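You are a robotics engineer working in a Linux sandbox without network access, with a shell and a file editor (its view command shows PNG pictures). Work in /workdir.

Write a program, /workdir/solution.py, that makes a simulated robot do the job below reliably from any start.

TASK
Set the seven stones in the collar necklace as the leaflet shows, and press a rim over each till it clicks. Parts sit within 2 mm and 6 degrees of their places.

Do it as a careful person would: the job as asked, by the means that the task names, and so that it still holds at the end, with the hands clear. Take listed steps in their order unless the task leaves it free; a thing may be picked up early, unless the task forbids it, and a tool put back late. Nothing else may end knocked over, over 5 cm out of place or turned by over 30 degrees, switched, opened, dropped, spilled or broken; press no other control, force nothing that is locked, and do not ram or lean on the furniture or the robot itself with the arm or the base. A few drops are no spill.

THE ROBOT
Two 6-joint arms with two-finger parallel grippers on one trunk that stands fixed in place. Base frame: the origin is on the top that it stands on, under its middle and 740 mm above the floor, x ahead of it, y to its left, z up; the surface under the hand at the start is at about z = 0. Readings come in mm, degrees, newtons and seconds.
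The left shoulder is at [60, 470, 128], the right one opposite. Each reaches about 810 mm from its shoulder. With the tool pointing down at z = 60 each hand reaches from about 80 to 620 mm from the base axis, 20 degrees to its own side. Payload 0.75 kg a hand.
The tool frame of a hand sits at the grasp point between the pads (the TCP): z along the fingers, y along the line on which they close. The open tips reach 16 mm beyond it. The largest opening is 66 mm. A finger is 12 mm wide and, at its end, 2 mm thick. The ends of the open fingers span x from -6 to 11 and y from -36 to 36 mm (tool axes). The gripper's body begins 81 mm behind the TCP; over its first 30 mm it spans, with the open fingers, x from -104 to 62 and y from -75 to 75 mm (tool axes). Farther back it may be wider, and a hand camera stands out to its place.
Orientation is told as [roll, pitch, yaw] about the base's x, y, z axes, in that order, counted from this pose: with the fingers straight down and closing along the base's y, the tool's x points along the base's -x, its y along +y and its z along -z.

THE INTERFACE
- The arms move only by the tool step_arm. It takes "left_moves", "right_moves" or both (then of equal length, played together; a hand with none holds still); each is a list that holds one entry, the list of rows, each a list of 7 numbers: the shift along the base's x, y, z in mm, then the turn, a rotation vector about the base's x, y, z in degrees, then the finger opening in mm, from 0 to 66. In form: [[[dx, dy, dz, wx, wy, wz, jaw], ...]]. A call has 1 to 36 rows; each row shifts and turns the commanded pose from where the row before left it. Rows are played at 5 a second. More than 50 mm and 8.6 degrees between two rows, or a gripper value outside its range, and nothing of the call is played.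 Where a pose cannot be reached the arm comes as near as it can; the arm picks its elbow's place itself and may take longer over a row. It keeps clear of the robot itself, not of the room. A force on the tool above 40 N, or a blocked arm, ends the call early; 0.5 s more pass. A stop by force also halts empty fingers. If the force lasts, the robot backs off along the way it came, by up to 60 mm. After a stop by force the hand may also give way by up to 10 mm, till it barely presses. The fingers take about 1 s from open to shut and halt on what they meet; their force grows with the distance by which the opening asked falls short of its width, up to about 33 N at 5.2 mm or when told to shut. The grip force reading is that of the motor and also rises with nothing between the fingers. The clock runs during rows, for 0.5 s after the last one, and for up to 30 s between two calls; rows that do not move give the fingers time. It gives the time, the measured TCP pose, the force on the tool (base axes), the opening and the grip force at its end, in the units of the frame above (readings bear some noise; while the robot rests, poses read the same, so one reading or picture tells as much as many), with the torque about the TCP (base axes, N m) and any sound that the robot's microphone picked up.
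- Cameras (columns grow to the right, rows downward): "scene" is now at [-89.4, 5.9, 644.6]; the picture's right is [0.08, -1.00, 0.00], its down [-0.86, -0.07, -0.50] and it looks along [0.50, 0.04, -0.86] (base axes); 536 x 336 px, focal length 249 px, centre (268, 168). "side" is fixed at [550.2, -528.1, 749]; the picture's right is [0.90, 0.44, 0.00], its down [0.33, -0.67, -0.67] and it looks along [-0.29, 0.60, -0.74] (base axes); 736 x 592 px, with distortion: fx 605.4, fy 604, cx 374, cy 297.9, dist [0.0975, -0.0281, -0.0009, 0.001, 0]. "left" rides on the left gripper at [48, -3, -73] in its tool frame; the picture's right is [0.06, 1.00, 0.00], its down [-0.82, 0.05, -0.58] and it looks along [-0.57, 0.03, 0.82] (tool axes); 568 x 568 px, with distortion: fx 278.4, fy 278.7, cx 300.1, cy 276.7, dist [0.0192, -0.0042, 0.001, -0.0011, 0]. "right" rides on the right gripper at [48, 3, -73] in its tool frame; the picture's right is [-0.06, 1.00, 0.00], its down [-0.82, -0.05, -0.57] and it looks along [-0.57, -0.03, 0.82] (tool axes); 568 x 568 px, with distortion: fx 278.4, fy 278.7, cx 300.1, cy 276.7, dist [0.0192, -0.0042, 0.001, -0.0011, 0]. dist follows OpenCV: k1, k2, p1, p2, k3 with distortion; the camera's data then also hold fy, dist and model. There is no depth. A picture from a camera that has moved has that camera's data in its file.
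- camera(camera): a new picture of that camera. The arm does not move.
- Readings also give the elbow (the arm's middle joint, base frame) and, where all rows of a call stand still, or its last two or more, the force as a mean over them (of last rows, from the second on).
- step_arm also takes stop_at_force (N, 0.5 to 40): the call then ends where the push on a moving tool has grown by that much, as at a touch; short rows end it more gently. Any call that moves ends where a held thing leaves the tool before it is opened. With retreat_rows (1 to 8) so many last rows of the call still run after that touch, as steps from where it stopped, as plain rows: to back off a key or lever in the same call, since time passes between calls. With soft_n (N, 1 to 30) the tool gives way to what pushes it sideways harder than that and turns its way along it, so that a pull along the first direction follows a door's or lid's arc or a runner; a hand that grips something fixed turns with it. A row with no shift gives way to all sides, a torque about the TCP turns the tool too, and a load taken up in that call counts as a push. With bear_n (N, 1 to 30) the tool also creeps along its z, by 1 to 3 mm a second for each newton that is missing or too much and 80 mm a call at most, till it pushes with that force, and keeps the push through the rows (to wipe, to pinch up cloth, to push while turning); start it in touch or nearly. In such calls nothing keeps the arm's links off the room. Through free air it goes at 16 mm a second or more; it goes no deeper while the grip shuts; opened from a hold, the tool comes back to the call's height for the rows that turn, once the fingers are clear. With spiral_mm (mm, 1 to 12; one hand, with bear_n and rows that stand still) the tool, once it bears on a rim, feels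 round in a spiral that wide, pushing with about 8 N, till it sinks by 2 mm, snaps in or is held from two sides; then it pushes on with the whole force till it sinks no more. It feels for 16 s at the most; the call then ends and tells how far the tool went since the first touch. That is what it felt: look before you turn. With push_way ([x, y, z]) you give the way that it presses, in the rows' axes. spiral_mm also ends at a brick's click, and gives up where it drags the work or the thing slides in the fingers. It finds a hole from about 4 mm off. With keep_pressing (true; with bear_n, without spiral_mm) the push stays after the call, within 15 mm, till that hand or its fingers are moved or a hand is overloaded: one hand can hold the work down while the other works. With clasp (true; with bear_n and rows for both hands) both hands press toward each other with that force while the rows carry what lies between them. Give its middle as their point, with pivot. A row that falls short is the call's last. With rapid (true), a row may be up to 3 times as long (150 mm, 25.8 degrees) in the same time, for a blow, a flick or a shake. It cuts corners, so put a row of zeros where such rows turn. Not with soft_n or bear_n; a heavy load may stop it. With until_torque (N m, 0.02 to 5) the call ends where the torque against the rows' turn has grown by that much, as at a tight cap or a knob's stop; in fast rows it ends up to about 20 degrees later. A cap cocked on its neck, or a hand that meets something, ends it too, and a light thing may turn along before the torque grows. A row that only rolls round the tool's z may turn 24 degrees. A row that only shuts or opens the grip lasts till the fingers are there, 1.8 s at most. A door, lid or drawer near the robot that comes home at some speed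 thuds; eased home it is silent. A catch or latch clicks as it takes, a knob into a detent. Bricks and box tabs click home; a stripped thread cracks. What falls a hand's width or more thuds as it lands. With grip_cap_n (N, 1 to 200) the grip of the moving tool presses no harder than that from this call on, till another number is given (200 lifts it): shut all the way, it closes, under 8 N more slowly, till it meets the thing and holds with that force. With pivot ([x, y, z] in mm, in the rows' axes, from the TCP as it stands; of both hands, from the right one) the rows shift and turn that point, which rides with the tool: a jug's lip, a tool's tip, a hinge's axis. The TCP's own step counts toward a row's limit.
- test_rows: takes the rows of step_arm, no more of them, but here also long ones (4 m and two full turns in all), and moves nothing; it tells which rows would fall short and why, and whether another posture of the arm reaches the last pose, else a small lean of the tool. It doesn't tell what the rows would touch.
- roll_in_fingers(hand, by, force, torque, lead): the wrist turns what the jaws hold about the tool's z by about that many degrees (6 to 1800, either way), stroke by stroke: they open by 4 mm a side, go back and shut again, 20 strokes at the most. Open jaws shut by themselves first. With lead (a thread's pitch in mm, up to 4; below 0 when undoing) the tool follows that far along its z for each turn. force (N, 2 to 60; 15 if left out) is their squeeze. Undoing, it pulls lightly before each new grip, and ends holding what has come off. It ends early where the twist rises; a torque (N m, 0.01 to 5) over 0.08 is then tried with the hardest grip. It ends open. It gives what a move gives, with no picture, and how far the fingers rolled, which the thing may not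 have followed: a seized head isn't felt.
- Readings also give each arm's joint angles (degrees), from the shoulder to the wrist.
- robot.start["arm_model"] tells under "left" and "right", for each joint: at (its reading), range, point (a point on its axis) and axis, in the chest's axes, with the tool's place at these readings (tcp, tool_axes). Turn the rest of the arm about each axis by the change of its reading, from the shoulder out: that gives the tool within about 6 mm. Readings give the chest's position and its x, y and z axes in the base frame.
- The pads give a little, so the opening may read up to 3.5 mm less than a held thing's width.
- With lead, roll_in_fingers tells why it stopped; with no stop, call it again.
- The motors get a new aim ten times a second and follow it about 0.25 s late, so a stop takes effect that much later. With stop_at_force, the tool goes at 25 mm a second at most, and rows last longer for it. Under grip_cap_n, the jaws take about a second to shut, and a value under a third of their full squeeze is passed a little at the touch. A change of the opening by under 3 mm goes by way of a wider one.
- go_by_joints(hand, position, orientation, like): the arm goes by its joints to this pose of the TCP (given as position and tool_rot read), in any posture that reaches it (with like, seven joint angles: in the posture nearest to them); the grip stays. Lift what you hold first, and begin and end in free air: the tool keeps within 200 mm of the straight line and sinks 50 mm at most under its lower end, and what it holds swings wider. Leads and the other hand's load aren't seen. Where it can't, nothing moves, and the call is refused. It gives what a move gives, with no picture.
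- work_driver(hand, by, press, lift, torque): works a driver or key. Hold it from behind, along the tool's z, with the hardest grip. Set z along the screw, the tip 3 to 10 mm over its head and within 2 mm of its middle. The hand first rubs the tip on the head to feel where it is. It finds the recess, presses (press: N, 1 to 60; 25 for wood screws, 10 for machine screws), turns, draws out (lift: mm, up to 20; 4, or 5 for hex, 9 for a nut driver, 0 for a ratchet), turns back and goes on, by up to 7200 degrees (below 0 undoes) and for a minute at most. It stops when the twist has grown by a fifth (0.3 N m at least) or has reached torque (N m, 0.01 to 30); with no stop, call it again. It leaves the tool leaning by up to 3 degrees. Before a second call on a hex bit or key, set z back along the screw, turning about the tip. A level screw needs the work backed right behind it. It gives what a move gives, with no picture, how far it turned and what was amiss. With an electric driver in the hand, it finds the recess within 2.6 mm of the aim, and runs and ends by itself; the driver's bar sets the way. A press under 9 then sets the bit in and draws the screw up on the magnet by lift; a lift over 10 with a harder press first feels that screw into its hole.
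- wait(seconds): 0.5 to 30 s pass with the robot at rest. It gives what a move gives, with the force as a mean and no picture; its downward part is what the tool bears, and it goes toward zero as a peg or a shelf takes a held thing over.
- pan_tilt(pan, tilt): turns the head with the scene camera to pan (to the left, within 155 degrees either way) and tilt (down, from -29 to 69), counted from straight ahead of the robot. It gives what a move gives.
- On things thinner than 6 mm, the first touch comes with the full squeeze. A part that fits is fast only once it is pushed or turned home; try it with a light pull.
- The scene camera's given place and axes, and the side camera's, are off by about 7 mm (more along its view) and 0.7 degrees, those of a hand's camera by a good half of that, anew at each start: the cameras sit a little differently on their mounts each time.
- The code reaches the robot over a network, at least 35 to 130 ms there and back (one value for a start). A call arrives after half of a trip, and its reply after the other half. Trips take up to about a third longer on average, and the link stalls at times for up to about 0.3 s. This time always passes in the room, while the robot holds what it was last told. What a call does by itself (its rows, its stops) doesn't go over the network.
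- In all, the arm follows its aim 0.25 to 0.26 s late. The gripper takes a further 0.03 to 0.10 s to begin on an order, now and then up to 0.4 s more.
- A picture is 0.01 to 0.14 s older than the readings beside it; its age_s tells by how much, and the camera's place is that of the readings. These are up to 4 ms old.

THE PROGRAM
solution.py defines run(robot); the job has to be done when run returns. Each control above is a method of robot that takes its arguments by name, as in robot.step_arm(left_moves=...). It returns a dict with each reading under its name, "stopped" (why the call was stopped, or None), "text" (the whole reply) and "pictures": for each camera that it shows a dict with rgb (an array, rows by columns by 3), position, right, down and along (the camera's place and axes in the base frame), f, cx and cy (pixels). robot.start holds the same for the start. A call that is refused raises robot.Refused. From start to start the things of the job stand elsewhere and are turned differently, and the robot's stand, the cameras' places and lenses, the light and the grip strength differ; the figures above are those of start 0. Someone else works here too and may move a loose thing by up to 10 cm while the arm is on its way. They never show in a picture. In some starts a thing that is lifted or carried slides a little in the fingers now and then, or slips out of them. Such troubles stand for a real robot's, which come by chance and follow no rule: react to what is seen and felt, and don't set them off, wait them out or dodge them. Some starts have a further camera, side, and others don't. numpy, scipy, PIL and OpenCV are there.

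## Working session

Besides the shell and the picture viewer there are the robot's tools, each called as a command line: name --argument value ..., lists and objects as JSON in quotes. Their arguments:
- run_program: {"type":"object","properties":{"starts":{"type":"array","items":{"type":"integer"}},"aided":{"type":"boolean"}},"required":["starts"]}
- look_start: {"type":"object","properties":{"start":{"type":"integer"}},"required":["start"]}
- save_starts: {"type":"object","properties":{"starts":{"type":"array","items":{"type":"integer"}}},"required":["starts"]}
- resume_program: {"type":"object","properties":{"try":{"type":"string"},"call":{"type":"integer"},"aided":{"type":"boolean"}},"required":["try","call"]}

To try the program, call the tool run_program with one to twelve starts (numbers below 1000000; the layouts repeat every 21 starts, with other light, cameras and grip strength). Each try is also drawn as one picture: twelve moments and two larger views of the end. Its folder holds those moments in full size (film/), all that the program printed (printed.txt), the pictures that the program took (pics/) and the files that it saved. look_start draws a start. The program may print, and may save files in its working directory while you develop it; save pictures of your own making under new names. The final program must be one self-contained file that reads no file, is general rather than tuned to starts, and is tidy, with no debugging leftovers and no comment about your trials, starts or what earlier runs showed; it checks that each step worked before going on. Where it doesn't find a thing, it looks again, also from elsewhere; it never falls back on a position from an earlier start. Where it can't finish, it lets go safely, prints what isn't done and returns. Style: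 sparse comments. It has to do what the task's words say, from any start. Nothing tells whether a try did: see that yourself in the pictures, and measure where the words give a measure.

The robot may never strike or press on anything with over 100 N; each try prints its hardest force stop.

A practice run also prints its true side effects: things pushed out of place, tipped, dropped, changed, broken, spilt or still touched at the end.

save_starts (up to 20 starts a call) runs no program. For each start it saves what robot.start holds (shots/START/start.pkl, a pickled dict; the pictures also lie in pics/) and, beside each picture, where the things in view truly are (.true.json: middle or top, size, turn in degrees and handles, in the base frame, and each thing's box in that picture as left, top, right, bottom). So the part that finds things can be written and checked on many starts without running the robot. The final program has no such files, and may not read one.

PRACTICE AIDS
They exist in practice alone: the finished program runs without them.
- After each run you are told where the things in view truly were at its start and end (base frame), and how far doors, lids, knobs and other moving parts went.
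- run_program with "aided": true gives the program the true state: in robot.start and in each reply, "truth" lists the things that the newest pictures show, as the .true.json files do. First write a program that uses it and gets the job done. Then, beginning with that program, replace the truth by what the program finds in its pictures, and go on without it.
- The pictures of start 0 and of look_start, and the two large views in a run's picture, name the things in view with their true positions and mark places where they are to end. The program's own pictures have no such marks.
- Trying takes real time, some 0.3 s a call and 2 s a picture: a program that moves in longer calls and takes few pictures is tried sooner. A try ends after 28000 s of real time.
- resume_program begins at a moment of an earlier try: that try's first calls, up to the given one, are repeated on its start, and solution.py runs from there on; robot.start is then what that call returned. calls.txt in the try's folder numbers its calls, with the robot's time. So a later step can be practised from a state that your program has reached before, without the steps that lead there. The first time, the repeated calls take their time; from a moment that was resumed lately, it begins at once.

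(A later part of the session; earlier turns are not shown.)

run_program --starts '[111,112,113,114,115,116,117,118,119,120,121,122]'

```text
start 111: the program ran to its end; ended at 607 s after 288 calls; force stops 0; side effects: none; picture: runs/032_start111/film.png
truly, at the start (base frame, mm): turquoise cabochon middle [398.0, 365.0, 6.0], turned -17.0 degrees; carnelian cabochon middle [390.0, 298.0, 22.0], turned 127.0 degrees; carnelian cabochon middle [390.0, 174.0, 22.0], turned 164.0 degrees; moonstone cabochon middle [300.0, 259.0, 22.0], turned -159.0 degrees; moonstone cabochon middle [300.0, 167.0, 22.0], turned -122.0 degrees; lapis cabochon middle [300.0, 213.0, 22.0], turned -85.0 degrees; lapis cabochon middle [300.0, 305.0, 22.0], turned -48.0 degrees; large bezel rim middle [390.0, -176.0, 20.0], turned 90.0 degrees; medium bezel rim middle [390.0, -114.0, 20.0], turned 90.0 degrees; medium bezel rim middle [390.0, -238.0, 20.0], turned 90.0 degrees; small bezel rim middle [300.0, -245.0, 20.0], turned 90.0 degrees; small bezel rim middle [300.0, -199.0, 20.0], turned 90.0 degrees; small bezel rim middle [300.0, -153.0, 20.0], turned 90.0 degrees; small bezel rim middle [300.0, -107.0, 20.0], turned 90.0 degrees; collar setting block middle [335.0, 30.0, 24.0], turned -90.0 degrees; green work board middle [375.0, 30.0, 8.0], turned -90.0 degrees
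truly, at the end (base frame, mm): turquoise cabochon middle [261.0, 30.0, 44.0], turned -16.0 degrees; carnelian cabochon middle [269.0, -6.0, 43.0], turned 168.0 degrees; carnelian cabochon middle [269.0, 66.0, 43.0], turned 155.0 degrees; moonstone cabochon middle [288.0, -32.0, 43.0], turned -112.0 degrees; moonstone cabochon middle [288.0, 93.0, 43.0], turned 176.0 degrees; lapis cabochon middle [312.0, 109.0, 43.0], turned -151.0 degrees; lapis cabochon middle [312.0, -49.0, 43.0], turned 19.0 degrees; large bezel rim middle [261.0, 30.0, 41.0], turned 76.0 degrees; medium bezel rim middle [269.0, 67.0, 41.0], turned 35.0 degrees; medium bezel rim middle [269.0, -6.0, 41.0], turned 100.0 degrees; small bezel rim middle [312.0, -49.0, 41.0], turned 157.0 degrees; small bezel rim middle [312.0, 109.0, 41.0], turned 9.0 degrees; small bezel rim middle [288.0, -32.0, 41.0], turned 136.0 degrees; small bezel rim middle [288.0, 93.0, 41.0], turned 43.0 degrees; purple cloth middle [377.0, -423.0, 0.0], its own corners [[249.0, -293.0, 1.0], [245.0, -542.0, 1.0], [497.0, -549.0, 1.0], [501.0, -300.0, 2.0]], 100% lying open; collar setting block middle [335.0, 30.0, 24.0], turned -90.0 degrees
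All stones and rims are set.

start 112: the program ran to its end; ended at 646 s after 298 calls; force stops 0; side effects: none; picture: runs/032_start112/film.png
truly, at the start (base frame, mm): turquoise cabochon middle [202.0, 117.0, 6.0], turned -94.0 degrees; carnelian cabochon middle [390.0, 248.0, 22.0], turned 127.0 degrees; carnelian cabochon middle [390.0, 124.0, 22.0], turned 164.0 degrees; moonstone cabochon middle [300.0, 209.0, 22.0], turned -159.0 degrees; moonstone cabochon middle [300.0, 117.0, 22.0], turned -122.0 degrees; lapis cabochon middle [300.0, 163.0, 22.0], turned -85.0 degrees; lapis cabochon middle [300.0, 255.0, 22.0], turned -48.0 degrees; large bezel rim middle [390.0, -226.0, 20.0], turned 90.0 degrees; medium bezel rim middle [390.0, -164.0, 20.0], turned 90.0 degrees; medium bezel rim middle [390.0, -288.0, 20.0], turned 90.0 degrees; small bezel rim middle [300.0, -295.0, 20.0], turned 90.0 degrees; small bezel rim middle [300.0, -249.0, 20.0], turned 90.0 degrees; small bezel rim middle [300.0, -203.0, 20.0], turned 90.0 degrees; small bezel rim middle [300.0, -157.0, 20.0], turned 90.0 degrees; collar setting block middle [335.0, -20.0, 24.0], turned -90.0 degrees; green work board middle [375.0, -20.0, 8.0], turned -90.0 degrees
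truly, at the end (base frame, mm): turquoise cabochon middle [261.0, -20.0, 44.0], turned -124.0 degrees; carnelian cabochon middle [269.0, -56.0, 43.0], turned -176.0 degrees; carnelian cabochon middle [269.0, 16.0, 43.0], turned 154.0 degrees; moonstone cabochon middle [288.0, -83.0, 43.0], turned -82.0 degrees; moonstone cabochon middle [287.0, 42.0, 43.0], turned 177.0 degrees; lapis cabochon middle [312.0, 59.0, 43.0], turned -151.0 degrees; lapis cabochon middle [313.0, -99.0, 43.0], turned 50.0 degrees; large bezel rim middle [261.0, -20.0, 41.0], turned 75.0 degrees; medium bezel rim middle [269.0, 16.0, 41.0], turned 51.0 degrees; medium bezel rim middle [269.0, -56.0, 41.0], turned 100.0 degrees; small bezel rim middle [313.0, -99.0, 41.0], turned 156.0 degrees; small bezel rim middle [312.0, 59.0, 41.0], turned 9.0 degrees; small bezel rim middle [288.0, -82.0, 41.0], turned 137.0 degrees; small bezel rim middle [288.0, 42.0, 41.0], turned 43.0 degrees; purple cloth middle [377.0, -473.0, 0.0], its own corners [[249.0, -343.0, 1.0], [245.0, -592.0, 1.0], [497.0, -599.0, 1.0], [501.0, -350.0, 2.0]], 100% lying open; collar setting block middle [335.0, -20.0, 24.0], turned -90.0 degrees
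All stones and rims are set.

start 113: the program ran to its end; ended at 590 s after 283 calls; force stops 0; side effects: none; picture: runs/032_start113/film.png
truly, at the start (base frame, mm): turquoise cabochon middle [183.0, 345.0, 6.0], turned -138.0 degrees; carnelian cabochon middle [340.0, 298.0, 22.0], turned 127.0 degrees; carnelian cabochon middle [340.0, 174.0, 22.0], turned 164.0 degrees; moonstone cabochon middle [250.0, 259.0, 22.0], turned -159.0 degrees; moonstone cabochon middle [250.0, 167.0, 22.0], turned -122.0 degrees; lapis cabochon middle [250.0, 213.0, 22.0], turned -85.0 degrees; lapis cabochon middle [250.0, 305.0, 22.0], turned -48.0 degrees; large bezel rim middle [340.0, -176.0, 20.0], turned 90.0 degrees; medium bezel rim middle [340.0, -114.0, 20.0], turned 90.0 degrees; medium bezel rim middle [340.0, -238.0, 20.0], turned 90.0 degrees; small bezel rim middle [250.0, -245.0, 20.0], turned 90.0 degrees; small bezel rim middle [250.0, -199.0, 20.0], turned 90.0 degrees; small bezel rim middle [250.0, -153.0, 20.0], turned 90.0 degrees; small bezel rim middle [250.0, -107.0, 20.0], turned 90.0 degrees; collar setting block middle [285.0, 30.0, 24.0], turned -90.0 degrees; green work board middle [325.0, 30.0, 8.0], turned -90.0 degrees
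truly, at the end (base frame, mm): turquoise cabochon middle [210.0, 28.0, 44.0], turned -152.0 degrees; carnelian cabochon middle [218.0, -9.0, 43.0], turned 168.0 degrees; carnelian cabochon middle [218.0, 64.0, 43.0], turned 155.0 degrees; moonstone cabochon middle [237.0, -34.0, 43.0], turned -112.0 degrees; moonstone cabochon middle [236.0, 90.0, 43.0], turned 178.0 degrees; lapis cabochon middle [261.0, 107.0, 43.0], turned -150.0 degrees; lapis cabochon middle [262.0, -51.0, 43.0], turned 18.0 degrees; large bezel rim middle [210.0, 27.0, 41.0], turned 76.0 degrees; medium bezel rim middle [218.0, 64.0, 41.0], turned 36.0 degrees; medium bezel rim middle [218.0, -9.0, 41.0], turned 100.0 degrees; small bezel rim middle [262.0, -51.0, 41.0], turned 157.0 degrees; small bezel rim middle [261.0, 107.0, 41.0], turned 10.0 degrees; small bezel rim middle [237.0, -35.0, 41.0], turned 137.0 degrees; small bezel rim middle [236.0, 90.0, 41.0], turned 43.0 degrees; purple cloth middle [327.0, -424.0, 0.0], its own corners [[199.0, -293.0, 1.0], [194.0, -542.0, 1.0], [447.0, -549.0, 1.0], [451.0, -300.0, 2.0]], 100% lying open; collar setting block middle [284.0, 28.0, 24.0], turned -90.0 degrees
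All stones and rims are set.

start 114: the program ran to its end; ended at 634 s after 293 calls; force stops 0; side effects: none; picture: runs/032_start114/film.png
truly, at the start (base frame, mm): turquoise cabochon middle [225.0, 241.0, 12.0], turned 0.0 degrees; carnelian cabochon middle [390.0, 248.0, 22.0], turned 127.0 degrees; carnelian cabochon middle [390.0, 124.0, 22.0], turned 164.0 degrees; moonstone cabochon middle [300.0, 209.0, 22.0], turned -159.0 degrees; moonstone cabochon middle [300.0, 117.0, 22.0], turned -122.0 degrees; lapis cabochon middle [300.0, 163.0, 22.0], turned -85.0 degrees; lapis cabochon middle [300.0, 255.0, 22.0], turned -48.0 degrees; large bezel rim middle [390.0, -226.0, 20.0], turned 90.0 degrees; medium bezel rim middle [390.0, -164.0, 20.0], turned 90.0 degrees; medium bezel rim middle [390.0, -288.0, 20.0], turned 90.0 degrees; small bezel rim middle [300.0, -295.0, 20.0], turned 90.0 degrees; small bezel rim middle [300.0, -249.0, 20.0], turned 90.0 degrees; small bezel rim middle [300.0, -203.0, 20.0], turned 90.0 degrees; small bezel rim middle [300.0, -157.0, 20.0], turned 90.0 degrees; collar setting block middle [335.0, -20.0, 24.0], turned -90.0 degrees; green work board middle [375.0, -20.0, 8.0], turned -90.0 degrees
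truly, at the end (base frame, mm): turquoise cabochon middle [261.0, -21.0, 44.0], turned -7.0 degrees; carnelian cabochon middle [269.0, -57.0, 43.0], turned -163.0 degrees; carnelian cabochon middle [269.0, 16.0, 43.0], turned 155.0 degrees; moonstone cabochon middle [288.0, -83.0, 43.0], turned -81.0 degrees; moonstone cabochon middle [288.0, 42.0, 43.0], turned 177.0 degrees; lapis cabochon middle [312.0, 58.0, 43.0], turned -151.0 degrees; lapis cabochon middle [313.0, -100.0, 43.0], turned 48.0 degrees; large bezel rim middle [261.0, -21.0, 41.0], turned 78.0 degrees; medium bezel rim middle [269.0, 16.0, 41.0], turned 51.0 degrees; medium bezel rim middle [269.0, -57.0, 41.0], turned 101.0 degrees; small bezel rim middle [313.0, -99.0, 41.0], turned 157.0 degrees; small bezel rim middle [312.0, 58.0, 41.0], turned 9.0 degrees; small bezel rim middle [288.0, -83.0, 41.0], turned 136.0 degrees; small bezel rim middle [287.0, 42.0, 41.0], turned 42.0 degrees; purple cloth middle [377.0, -474.0, 0.0], its own corners [[249.0, -343.0, 1.0], [244.0, -592.0, 1.0], [497.0, -599.0, 1.0], [501.0, -350.0, 2.0]], 100% lying open; collar setting block middle [335.0, -20.0, 24.0], turned -90.0 degrees
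the turquoise is no longer where it was
All stones and rims are set.

start 115: the program ran to its end; ended at 675 s after 323 calls; force stops 0; side effects: none; picture: runs/032_start115/film.png
truly, at the start (base frame, mm): turquoise cabochon middle [338.0, 425.0, 6.0], turned 159.0 degrees; carnelian cabochon middle [340.0, 348.0, 22.0], turned 127.0 degrees; carnelian cabochon middle [340.0, 224.0, 22.0], turned 164.0 degrees; moonstone cabochon middle [250.0, 309.0, 22.0], turned -159.0 degrees; moonstone cabochon middle [250.0, 217.0, 22.0], turned -122.0 degrees; lapis cabochon middle [250.0, 263.0, 22.0], turned -85.0 degrees; lapis cabochon middle [250.0, 355.0, 22.0], turned -48.0 degrees; large bezel rim middle [340.0, -126.0, 20.0], turned 90.0 degrees; medium bezel rim middle [340.0, -64.0, 20.0], turned 90.0 degrees; medium bezel rim middle [340.0, -188.0, 20.0], turned 90.0 degrees; small bezel rim middle [250.0, -195.0, 20.0], turned 90.0 degrees; small bezel rim middle [250.0, -149.0, 20.0], turned 90.0 degrees; small bezel rim middle [250.0, -103.0, 20.0], turned 90.0 degrees; small bezel rim middle [250.0, -57.0, 20.0], turned 90.0 degrees; collar setting block middle [285.0, 80.0, 24.0], turned -90.0 degrees; green work board middle [325.0, 80.0, 8.0], turned -90.0 degrees
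truly, at the end (base frame, mm): turquoise cabochon middle [211.0, 80.0, 44.0], turned 165.0 degrees; carnelian cabochon middle [219.0, 44.0, 43.0], turned 169.0 degrees; carnelian cabochon middle [219.0, 116.0, 43.0], turned 156.0 degrees; moonstone cabochon middle [238.0, 17.0, 43.0], turned -112.0 degrees; moonstone cabochon middle [238.0, 142.0, 43.0], turned 177.0 degrees; lapis cabochon middle [263.0, 159.0, 43.0], turned -151.0 degrees; lapis cabochon middle [263.0, 1.0, 43.0], turned 18.0 degrees; large bezel rim middle [211.0, 80.0, 41.0], turned -91.0 degrees; medium bezel rim middle [219.0, 116.0, 41.0], turned -129.0 degrees; medium bezel rim middle [219.0, 43.0, 41.0], turned 103.0 degrees; small bezel rim middle [263.0, 1.0, 41.0], turned 156.0 degrees; small bezel rim middle [263.0, 159.0, 41.0], turned -170.0 degrees; small bezel rim middle [238.0, 17.0, 41.0], turned 136.0 degrees; small bezel rim middle [238.0, 142.0, 41.0], turned -123.0 degrees; purple cloth middle [327.0, -373.0, 0.0], its own corners [[199.0, -243.0, 1.0], [195.0, -492.0, 1.0], [447.0, -499.0, 1.0], [451.0, -250.0, 2.0]], 100% lying open; collar setting block middle [285.0, 80.0, 24.0], turned -90.0 degrees
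the large rim is no longer where it was
All stones and rims are set.

start 116: the program ran to its end; ended at 668 s after 308 calls; force stops 0; side effects: none; picture: runs/032_start116/film.png
truly, at the start (base frame, mm): turquoise cabochon middle [298.0, 350.0, 6.0], turned 176.0 degrees; carnelian cabochon middle [390.0, 248.0, 22.0], turned 127.0 degrees; carnelian cabochon middle [390.0, 124.0, 22.0], turned 164.0 degrees; moonstone cabochon middle [300.0, 209.0, 22.0], turned -159.0 degrees; moonstone cabochon middle [300.0, 117.0, 22.0], turned -122.0 degrees; lapis cabochon middle [300.0, 163.0, 22.0], turned -85.0 degrees; lapis cabochon middle [300.0, 255.0, 22.0], turned -48.0 degrees; large bezel rim middle [390.0, -226.0, 20.0], turned 90.0 degrees; medium bezel rim middle [390.0, -164.0, 20.0], turned 90.0 degrees; medium bezel rim middle [390.0, -288.0, 20.0], turned 90.0 degrees; small bezel rim middle [300.0, -295.0, 20.0], turned 90.0 degrees; small bezel rim middle [300.0, -249.0, 20.0], turned 90.0 degrees; small bezel rim middle [300.0, -203.0, 20.0], turned 90.0 degrees; small bezel rim middle [300.0, -157.0, 20.0], turned 90.0 degrees; collar setting block middle [335.0, -20.0, 24.0], turned -90.0 degrees; green work board middle [375.0, -20.0, 8.0], turned -90.0 degrees
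truly, at the end (base frame, mm): turquoise cabochon middle [261.0, -20.0, 44.0], turned 176.0 degrees; carnelian cabochon middle [269.0, -57.0, 43.0], turned -163.0 degrees; carnelian cabochon middle [269.0, 16.0, 43.0], turned 154.0 degrees; moonstone cabochon middle [288.0, -83.0, 43.0], turned -83.0 degrees; moonstone cabochon middle [287.0, 42.0, 43.0], turned 177.0 degrees; lapis cabochon middle [313.0, 59.0, 43.0], turned -151.0 degrees; lapis cabochon middle [313.0, -99.0, 43.0], turned 33.0 degrees; large bezel rim middle [261.0, -20.0, 41.0], turned 76.0 degrees; medium bezel rim middle [269.0, 16.0, 41.0], turned 51.0 degrees; medium bezel rim middle [269.0, -57.0, 41.0], turned 100.0 degrees; small bezel rim middle [313.0, -99.0, 41.0], turned 156.0 degrees; small bezel rim middle [312.0, 59.0, 41.0], turned 9.0 degrees; small bezel rim middle [288.0, -83.0, 41.0], turned 136.0 degrees; small bezel rim middle [287.0, 42.0, 41.0], turned 43.0 degrees; purple cloth middle [377.0, -473.0, 0.0], its own corners [[249.0, -343.0, 1.0], [245.0, -592.0, 1.0], [497.0, -599.0, 1.0], [501.0, -350.0, 2.0]], 100% lying open; collar setting block middle [335.0, -20.0, 24.0], turned -90.0 degrees
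All stones and rims are set.

start 117: the program ran to its end; ended at 616 s after 297 calls; force stops 0; side effects: none; picture: runs/032_start117/film.png
truly, at the start (base frame, mm): turquoise cabochon middle [427.0, 325.0, 14.0], turned 5.0 degrees; carnelian cabochon middle [340.0, 298.0, 22.0], turned 127.0 degrees; carnelian cabochon middle [340.0, 174.0, 22.0], turned 164.0 degrees; moonstone cabochon middle [250.0, 259.0, 22.0], turned -159.0 degrees; moonstone cabochon middle [250.0, 167.0, 22.0], turned -122.0 degrees; lapis cabochon middle [250.0, 213.0, 22.0], turned -85.0 degrees; lapis cabochon middle [250.0, 305.0, 22.0], turned -48.0 degrees; large bezel rim middle [340.0, -176.0, 20.0], turned 90.0 degrees; medium bezel rim middle [340.0, -114.0, 20.0], turned 90.0 degrees; medium bezel rim middle [340.0, -238.0, 20.0], turned 90.0 degrees; small bezel rim middle [250.0, -245.0, 20.0], turned 90.0 degrees; small bezel rim middle [250.0, -199.0, 20.0], turned 90.0 degrees; small bezel rim middle [250.0, -153.0, 20.0], turned 90.0 degrees; small bezel rim middle [250.0, -107.0, 20.0], turned 90.0 degrees; collar setting block middle [285.0, 30.0, 24.0], turned -90.0 degrees; green work board middle [325.0, 30.0, 8.0], turned -90.0 degrees
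truly, at the end (base frame, mm): turquoise cabochon middle [210.0, 29.0, 44.0], turned 21.0 degrees; carnelian cabochon middle [219.0, -7.0, 43.0], turned 168.0 degrees; carnelian cabochon middle [218.0, 65.0, 43.0], turned 155.0 degrees; moonstone cabochon middle [238.0, -33.0, 43.0], turned -112.0 degrees; moonstone cabochon middle [237.0, 92.0, 43.0], turned 177.0 degrees; lapis cabochon middle [262.0, 108.0, 43.0], turned -152.0 degrees; lapis cabochon middle [262.0, -50.0, 43.0], turned 18.0 degrees; large bezel rim middle [211.0, 29.0, 41.0], turned 75.0 degrees; medium bezel rim middle [219.0, 65.0, 41.0], turned 35.0 degrees; medium bezel rim middle [219.0, -7.0, 41.0], turned 101.0 degrees; small bezel rim middle [263.0, -50.0, 41.0], turned 157.0 degrees; small bezel rim middle [262.0, 108.0, 41.0], turned 9.0 degrees; small bezel rim middle [238.0, -33.0, 41.0], turned 137.0 degrees; small bezel rim middle [237.0, 92.0, 41.0], turned 43.0 degrees; purple cloth middle [327.0, -424.0, 0.0], its own corners [[199.0, -293.0, 1.0], [194.0, -542.0, 1.0], [447.0, -549.0, 1.0], [451.0, -300.0, 2.0]], 100% lying open; collar setting block middle [285.0, 29.0, 24.0], turned -90.0 degrees
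All stones and rims are set.

start 118: the program ran to its end; ended at 708 s after 331 calls; force stops 0; side effects: none; picture: runs/032_start118/film.png
truly, at the start (base frame, mm): turquoise cabochon middle [251.0, 265.0, 14.0], turned -139.0 degrees; carnelian cabochon middle [390.0, 298.0, 22.0], turned 127.0 degrees; carnelian cabochon middle [390.0, 174.0, 22.0], turned 164.0 degrees; moonstone cabochon middle [300.0, 259.0, 22.0], turned -159.0 degrees; moonstone cabochon middle [300.0, 167.0, 22.0], turned -122.0 degrees; lapis cabochon middle [300.0, 213.0, 22.0], turned -85.0 degrees; lapis cabochon middle [300.0, 305.0, 22.0], turned -48.0 degrees; large bezel rim middle [390.0, -176.0, 20.0], turned 90.0 degrees; medium bezel rim middle [390.0, -114.0, 20.0], turned 90.0 degrees; medium bezel rim middle [390.0, -238.0, 20.0], turned 90.0 degrees; small bezel rim middle [300.0, -245.0, 20.0], turned 90.0 degrees; small bezel rim middle [300.0, -199.0, 20.0], turned 90.0 degrees; small bezel rim middle [300.0, -153.0, 20.0], turned 90.0 degrees; small bezel rim middle [300.0, -107.0, 20.0], turned 90.0 degrees; collar setting block middle [335.0, 30.0, 24.0], turned -90.0 degrees; green work board middle [375.0, 30.0, 8.0], turned -90.0 degrees
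truly, at the end (base frame, mm): turquoise cabochon middle [260.0, 29.0, 44.0], turned -154.0 degrees; carnelian cabochon middle [268.0, -8.0, 43.0], turned 168.0 degrees; carnelian cabochon middle [268.0, 65.0, 43.0], turned 155.0 degrees; moonstone cabochon middle [288.0, -33.0, 43.0], turned -112.0 degrees; moonstone cabochon middle [287.0, 91.0, 43.0], turned 177.0 degrees; lapis cabochon middle [312.0, 108.0, 43.0], turned -151.0 degrees; lapis cabochon middle [312.0, -50.0, 43.0], turned 19.0 degrees; large bezel rim middle [260.0, 29.0, 41.0], turned 75.0 degrees; medium bezel rim middle [268.0, 65.0, 41.0], turned 35.0 degrees; medium bezel rim middle [268.0, -7.0, 41.0], turned 100.0 degrees; small bezel rim middle [312.0, -50.0, 41.0], turned 171.0 degrees; small bezel rim middle [312.0, 108.0, 41.0], turned -7.0 degrees; small bezel rim middle [287.0, -33.0, 41.0], turned 137.0 degrees; small bezel rim middle [287.0, 91.0, 41.0], turned 29.0 degrees; purple cloth middle [377.0, -424.0, 0.0], its own corners [[249.0, -293.0, 1.0], [244.0, -542.0, 1.0], [497.0, -549.0, 1.0], [501.0, -300.0, 2.0]], 100% lying open; collar setting block middle [334.0, 29.0, 24.0], turned -90.0 degrees
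the small rim did not click
All stones and rims are set.

start 119: the program ran to its end; ended at 652 s after 314 calls; force stops 0; side effects: none; picture: runs/032_start119/film.png
truly, at the start (base frame, mm): turquoise cabochon middle [415.0, 295.0, 10.0], turned 44.0 degrees; carnelian cabochon middle [340.0, 248.0, 22.0], turned 127.0 degrees; carnelian cabochon middle [340.0, 124.0, 22.0], turned 164.0 degrees; moonstone cabochon middle [250.0, 209.0, 22.0], turned -159.0 degrees; moonstone cabochon middle [250.0, 117.0, 22.0], turned -122.0 degrees; lapis cabochon middle [250.0, 163.0, 22.0], turned -85.0 degrees; lapis cabochon middle [250.0, 255.0, 22.0], turned -48.0 degrees; large bezel rim middle [340.0, -226.0, 20.0], turned 90.0 degrees; medium bezel rim middle [340.0, -164.0, 20.0], turned 90.0 degrees; medium bezel rim middle [340.0, -288.0, 20.0], turned 90.0 degrees; small bezel rim middle [250.0, -295.0, 20.0], turned 90.0 degrees; small bezel rim middle [250.0, -249.0, 20.0], turned 90.0 degrees; small bezel rim middle [250.0, -203.0, 20.0], turned 90.0 degrees; small bezel rim middle [250.0, -157.0, 20.0], turned 90.0 degrees; collar setting block middle [285.0, -20.0, 24.0], turned -90.0 degrees; green work board middle [325.0, -20.0, 8.0], turned -90.0 degrees
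truly, at the end (base frame, mm): turquoise cabochon middle [210.0, -21.0, 44.0], turned 60.0 degrees; carnelian cabochon middle [219.0, -57.0, 43.0], turned 169.0 degrees; carnelian cabochon middle [218.0, 15.0, 43.0], turned 154.0 degrees; moonstone cabochon middle [238.0, -83.0, 43.0], turned -81.0 degrees; moonstone cabochon middle [237.0, 41.0, 43.0], turned 178.0 degrees; lapis cabochon middle [261.0, 59.0, 43.0], turned -150.0 degrees; lapis cabochon middle [263.0, -100.0, 43.0], turned 49.0 degrees; large bezel rim middle [210.0, -21.0, 41.0], turned 76.0 degrees; medium bezel rim middle [218.0, 15.0, 41.0], turned 51.0 degrees; medium bezel rim middle [219.0, -57.0, 41.0], turned 102.0 degrees; small bezel rim middle [263.0, -100.0, 41.0], turned 156.0 degrees; small bezel rim middle [261.0, 58.0, 41.0], turned 9.0 degrees; small bezel rim middle [238.0, -83.0, 41.0], turned 137.0 degrees; small bezel rim middle [236.0, 42.0, 41.0], turned 58.0 degrees; purple cloth middle [327.0, -473.0, 0.0], its own corners [[199.0, -343.0, 1.0], [195.0, -592.0, 1.0], [447.0, -599.0, 1.0], [451.0, -350.0, 2.0]], 100% lying open; collar setting block middle [284.0, -20.0, 24.0], turned -89.0 degrees
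All stones and rims are set.

start 120: the program ran to its end; ended at 644 s after 290 calls; force stops 0; side effects: none; picture: runs/032_start120/film.png
truly, at the start (base frame, mm): turquoise cabochon middle [427.0, 282.0, 14.0], turned 171.0 degrees; carnelian cabochon middle [340.0, 348.0, 22.0], turned 127.0 degrees; carnelian cabochon middle [340.0, 224.0, 22.0], turned 164.0 degrees; moonstone cabochon middle [250.0, 309.0, 22.0], turned -159.0 degrees; moonstone cabochon middle [250.0, 217.0, 22.0], turned -122.0 degrees; lapis cabochon middle [250.0, 263.0, 22.0], turned -85.0 degrees; lapis cabochon middle [250.0, 355.0, 22.0], turned -48.0 degrees; large bezel rim middle [340.0, -126.0, 20.0], turned 90.0 degrees; medium bezel rim middle [340.0, -64.0, 20.0], turned 90.0 degrees; medium bezel rim middle [340.0, -188.0, 20.0], turned 90.0 degrees; small bezel rim middle [250.0, -195.0, 20.0], turned 90.0 degrees; small bezel rim middle [250.0, -149.0, 20.0], turned 90.0 degrees; small bezel rim middle [250.0, -103.0, 20.0], turned 90.0 degrees; small bezel rim middle [250.0, -57.0, 20.0], turned 90.0 degrees; purple cloth middle [327.0, -374.0, 0.0], its own corners [[199.0, -243.0, 1.0], [194.0, -492.0, 1.0], [447.0, -499.0, 1.0], [451.0, -250.0, 2.0]], 100% lying open; collar setting block middle [285.0, 80.0, 24.0], turned -90.0 degrees
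truly, at the end (base frame, mm): turquoise cabochon middle [211.0, 78.0, 44.0], turned -158.0 degrees; carnelian cabochon middle [219.0, 42.0, 43.0], turned 168.0 degrees; carnelian cabochon middle [219.0, 114.0, 43.0], turned 155.0 degrees; moonstone cabochon middle [238.0, 16.0, 43.0], turned -112.0 degrees; moonstone cabochon middle [237.0, 141.0, 43.0], turned 178.0 degrees; lapis cabochon middle [262.0, 157.0, 43.0], turned -151.0 degrees; lapis cabochon middle [263.0, 0.0, 43.0], turned 19.0 degrees; large bezel rim middle [211.0, 78.0, 41.0], turned -104.0 degrees; medium bezel rim middle [219.0, 115.0, 41.0], turned -129.0 degrees; medium bezel rim middle [219.0, 42.0, 41.0], turned 101.0 degrees; small bezel rim middle [263.0, 0.0, 41.0], turned 157.0 degrees; small bezel rim middle [262.0, 158.0, 41.0], turned -156.0 degrees; small bezel rim middle [238.0, 16.0, 41.0], turned 137.0 degrees; small bezel rim middle [237.0, 141.0, 41.0], turned -122.0 degrees; purple cloth middle [327.0, -374.0, 0.0], its own corners [[199.0, -243.0, 1.0], [194.0, -492.0, 1.0], [447.0, -499.0, 1.0], [451.0, -250.0, 2.0]], 100% lying open; collar setting block middle [285.0, 79.0, 24.0], turned -90.0 degrees
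All stones and rims are set.

start 121: the program ran to its end; ended at 591 s after 280 calls; force stops 0; side effects: none; picture: runs/032_start121/film.png
truly, at the start (base frame, mm): turquoise cabochon middle [199.0, 217.0, 14.0], turned -116.0 degrees; carnelian cabochon middle [340.0, 248.0, 22.0], turned 127.0 degrees; carnelian cabochon middle [340.0, 124.0, 22.0], turned 164.0 degrees; moonstone cabochon middle [250.0, 209.0, 22.0], turned -159.0 degrees; moonstone cabochon middle [250.0, 117.0, 22.0], turned -122.0 degrees; lapis cabochon middle [250.0, 163.0, 22.0], turned -85.0 degrees; lapis cabochon middle [250.0, 255.0, 22.0], turned -48.0 degrees; large bezel rim middle [340.0, -226.0, 20.0], turned 90.0 degrees; medium bezel rim middle [340.0, -164.0, 20.0], turned 90.0 degrees; medium bezel rim middle [340.0, -288.0, 20.0], turned 90.0 degrees; small bezel rim middle [250.0, -295.0, 20.0], turned 90.0 degrees; small bezel rim middle [250.0, -249.0, 20.0], turned 90.0 degrees; small bezel rim middle [250.0, -203.0, 20.0], turned 90.0 degrees; small bezel rim middle [250.0, -157.0, 20.0], turned 90.0 degrees; collar setting block middle [285.0, -20.0, 24.0], turned -90.0 degrees; green work board middle [325.0, -20.0, 8.0], turned -90.0 degrees
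truly, at the end (base frame, mm): turquoise cabochon middle [211.0, -20.0, 44.0], turned -131.0 degrees; carnelian cabochon middle [219.0, -56.0, 43.0], turned 168.0 degrees; carnelian cabochon middle [219.0, 16.0, 43.0], turned 155.0 degrees; moonstone cabochon middle [238.0, -82.0, 43.0], turned -81.0 degrees; moonstone cabochon middle [237.0, 42.0, 43.0], turned 177.0 degrees; lapis cabochon middle [262.0, 59.0, 43.0], turned -151.0 degrees; lapis cabochon middle [263.0, -99.0, 43.0], turned 48.0 degrees; large bezel rim middle [211.0, -20.0, 41.0], turned 75.0 degrees; medium bezel rim middle [219.0, 16.0, 41.0], turned 50.0 degrees; medium bezel rim middle [219.0, -57.0, 41.0], turned 101.0 degrees; small bezel rim middle [263.0, -99.0, 41.0], turned 157.0 degrees; small bezel rim middle [262.0, 59.0, 41.0], turned 9.0 degrees; small bezel rim middle [238.0, -83.0, 41.0], turned 136.0 degrees; small bezel rim middle [237.0, 42.0, 41.0], turned 58.0 degrees; purple cloth middle [327.0, -473.0, 0.0], its own corners [[199.0, -343.0, 1.0], [195.0, -592.0, 1.0], [447.0, -599.0, 1.0], [451.0, -350.0, 2.0]], 100% lying open; collar setting block middle [285.0, -20.0, 24.0], turned -90.0 degrees
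All stones and rims are set.

start 122: the program ran to its end; ended at 614 s after 295 calls; force stops 0; side effects: none; picture: runs/032_start122/film.png
truly, at the start (base frame, mm): turquoise cabochon middle [418.0, 177.0, 14.0], turned 165.0 degrees; carnelian cabochon middle [340.0, 298.0, 22.0], turned 127.0 degrees; carnelian cabochon middle [340.0, 174.0, 22.0], turned 164.0 degrees; moonstone cabochon middle [250.0, 259.0, 22.0], turned -159.0 degrees; moonstone cabochon middle [250.0, 167.0, 22.0], turned -122.0 degrees; lapis cabochon middle [250.0, 213.0, 22.0], turned -85.0 degrees; lapis cabochon middle [250.0, 305.0, 22.0], turned -48.0 degrees; large bezel rim middle [340.0, -176.0, 20.0], turned 90.0 degrees; medium bezel rim middle [340.0, -114.0, 20.0], turned 90.0 degrees; medium bezel rim middle [340.0, -238.0, 20.0], turned 90.0 degrees; small bezel rim middle [250.0, -245.0, 20.0], turned 90.0 degrees; small bezel rim middle [250.0, -199.0, 20.0], turned 90.0 degrees; small bezel rim middle [250.0, -153.0, 20.0], turned 90.0 degrees; small bezel rim middle [250.0, -107.0, 20.0], turned 90.0 degrees; collar setting block middle [285.0, 30.0, 24.0], turned -90.0 degrees; green work board middle [325.0, 30.0, 8.0], turned -90.0 degrees
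truly, at the end (base frame, mm): turquoise cabochon middle [210.0, 29.0, 44.0], turned -166.0 degrees; carnelian cabochon middle [219.0, -8.0, 43.0], turned 169.0 degrees; carnelian cabochon middle [219.0, 66.0, 43.0], turned 154.0 degrees; moonstone cabochon middle [237.0, -33.0, 43.0], turned -113.0 degrees; moonstone cabochon middle [237.0, 91.0, 43.0], turned 176.0 degrees; lapis cabochon middle [262.0, 108.0, 43.0], turned -151.0 degrees; lapis cabochon middle [262.0, -49.0, 43.0], turned 16.0 degrees; large bezel rim middle [210.0, 29.0, 41.0], turned 73.0 degrees; medium bezel rim middle [218.0, 65.0, 41.0], turned 35.0 degrees; medium bezel rim middle [218.0, -7.0, 41.0], turned 100.0 degrees; small bezel rim middle [262.0, -50.0, 41.0], turned 157.0 degrees; small bezel rim middle [262.0, 108.0, 41.0], turned 9.0 degrees; small bezel rim middle [237.0, -33.0, 41.0], turned 137.0 degrees; small bezel rim middle [237.0, 92.0, 41.0], turned 43.0 degrees; purple cloth middle [327.0, -423.0, 0.0], its own corners [[199.0, -293.0, 1.0], [195.0, -542.0, 1.0], [447.0, -549.0, 1.0], [451.0, -300.0, 2.0]], 100% lying open; collar setting block middle [284.0, 29.0, 24.0], turned -90.0 degrees
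All stones and rims are set.
```

```bash
cd /workdir && md5sum solution.py && wc -l solution.py && ls -d runs/032* && ls runs/032_start111 && grep -n -i -E "open\(|truth|imwrite|pickle|debug|start [0-9]" solution.py | head
```

```text
250df51b205be2fe1fa980c18b6c98e5  solution.py
1366 solution.py
runs/032_start111
runs/032_start112
runs/032_start113
runs/032_start114
runs/032_start115
runs/032_start116
runs/032_start117
runs/032_start118
runs/032_start119
runs/032_start120
runs/032_start121
runs/032_start122
calls.txt
film
film.png
pics
printed.txt
solution.py
```

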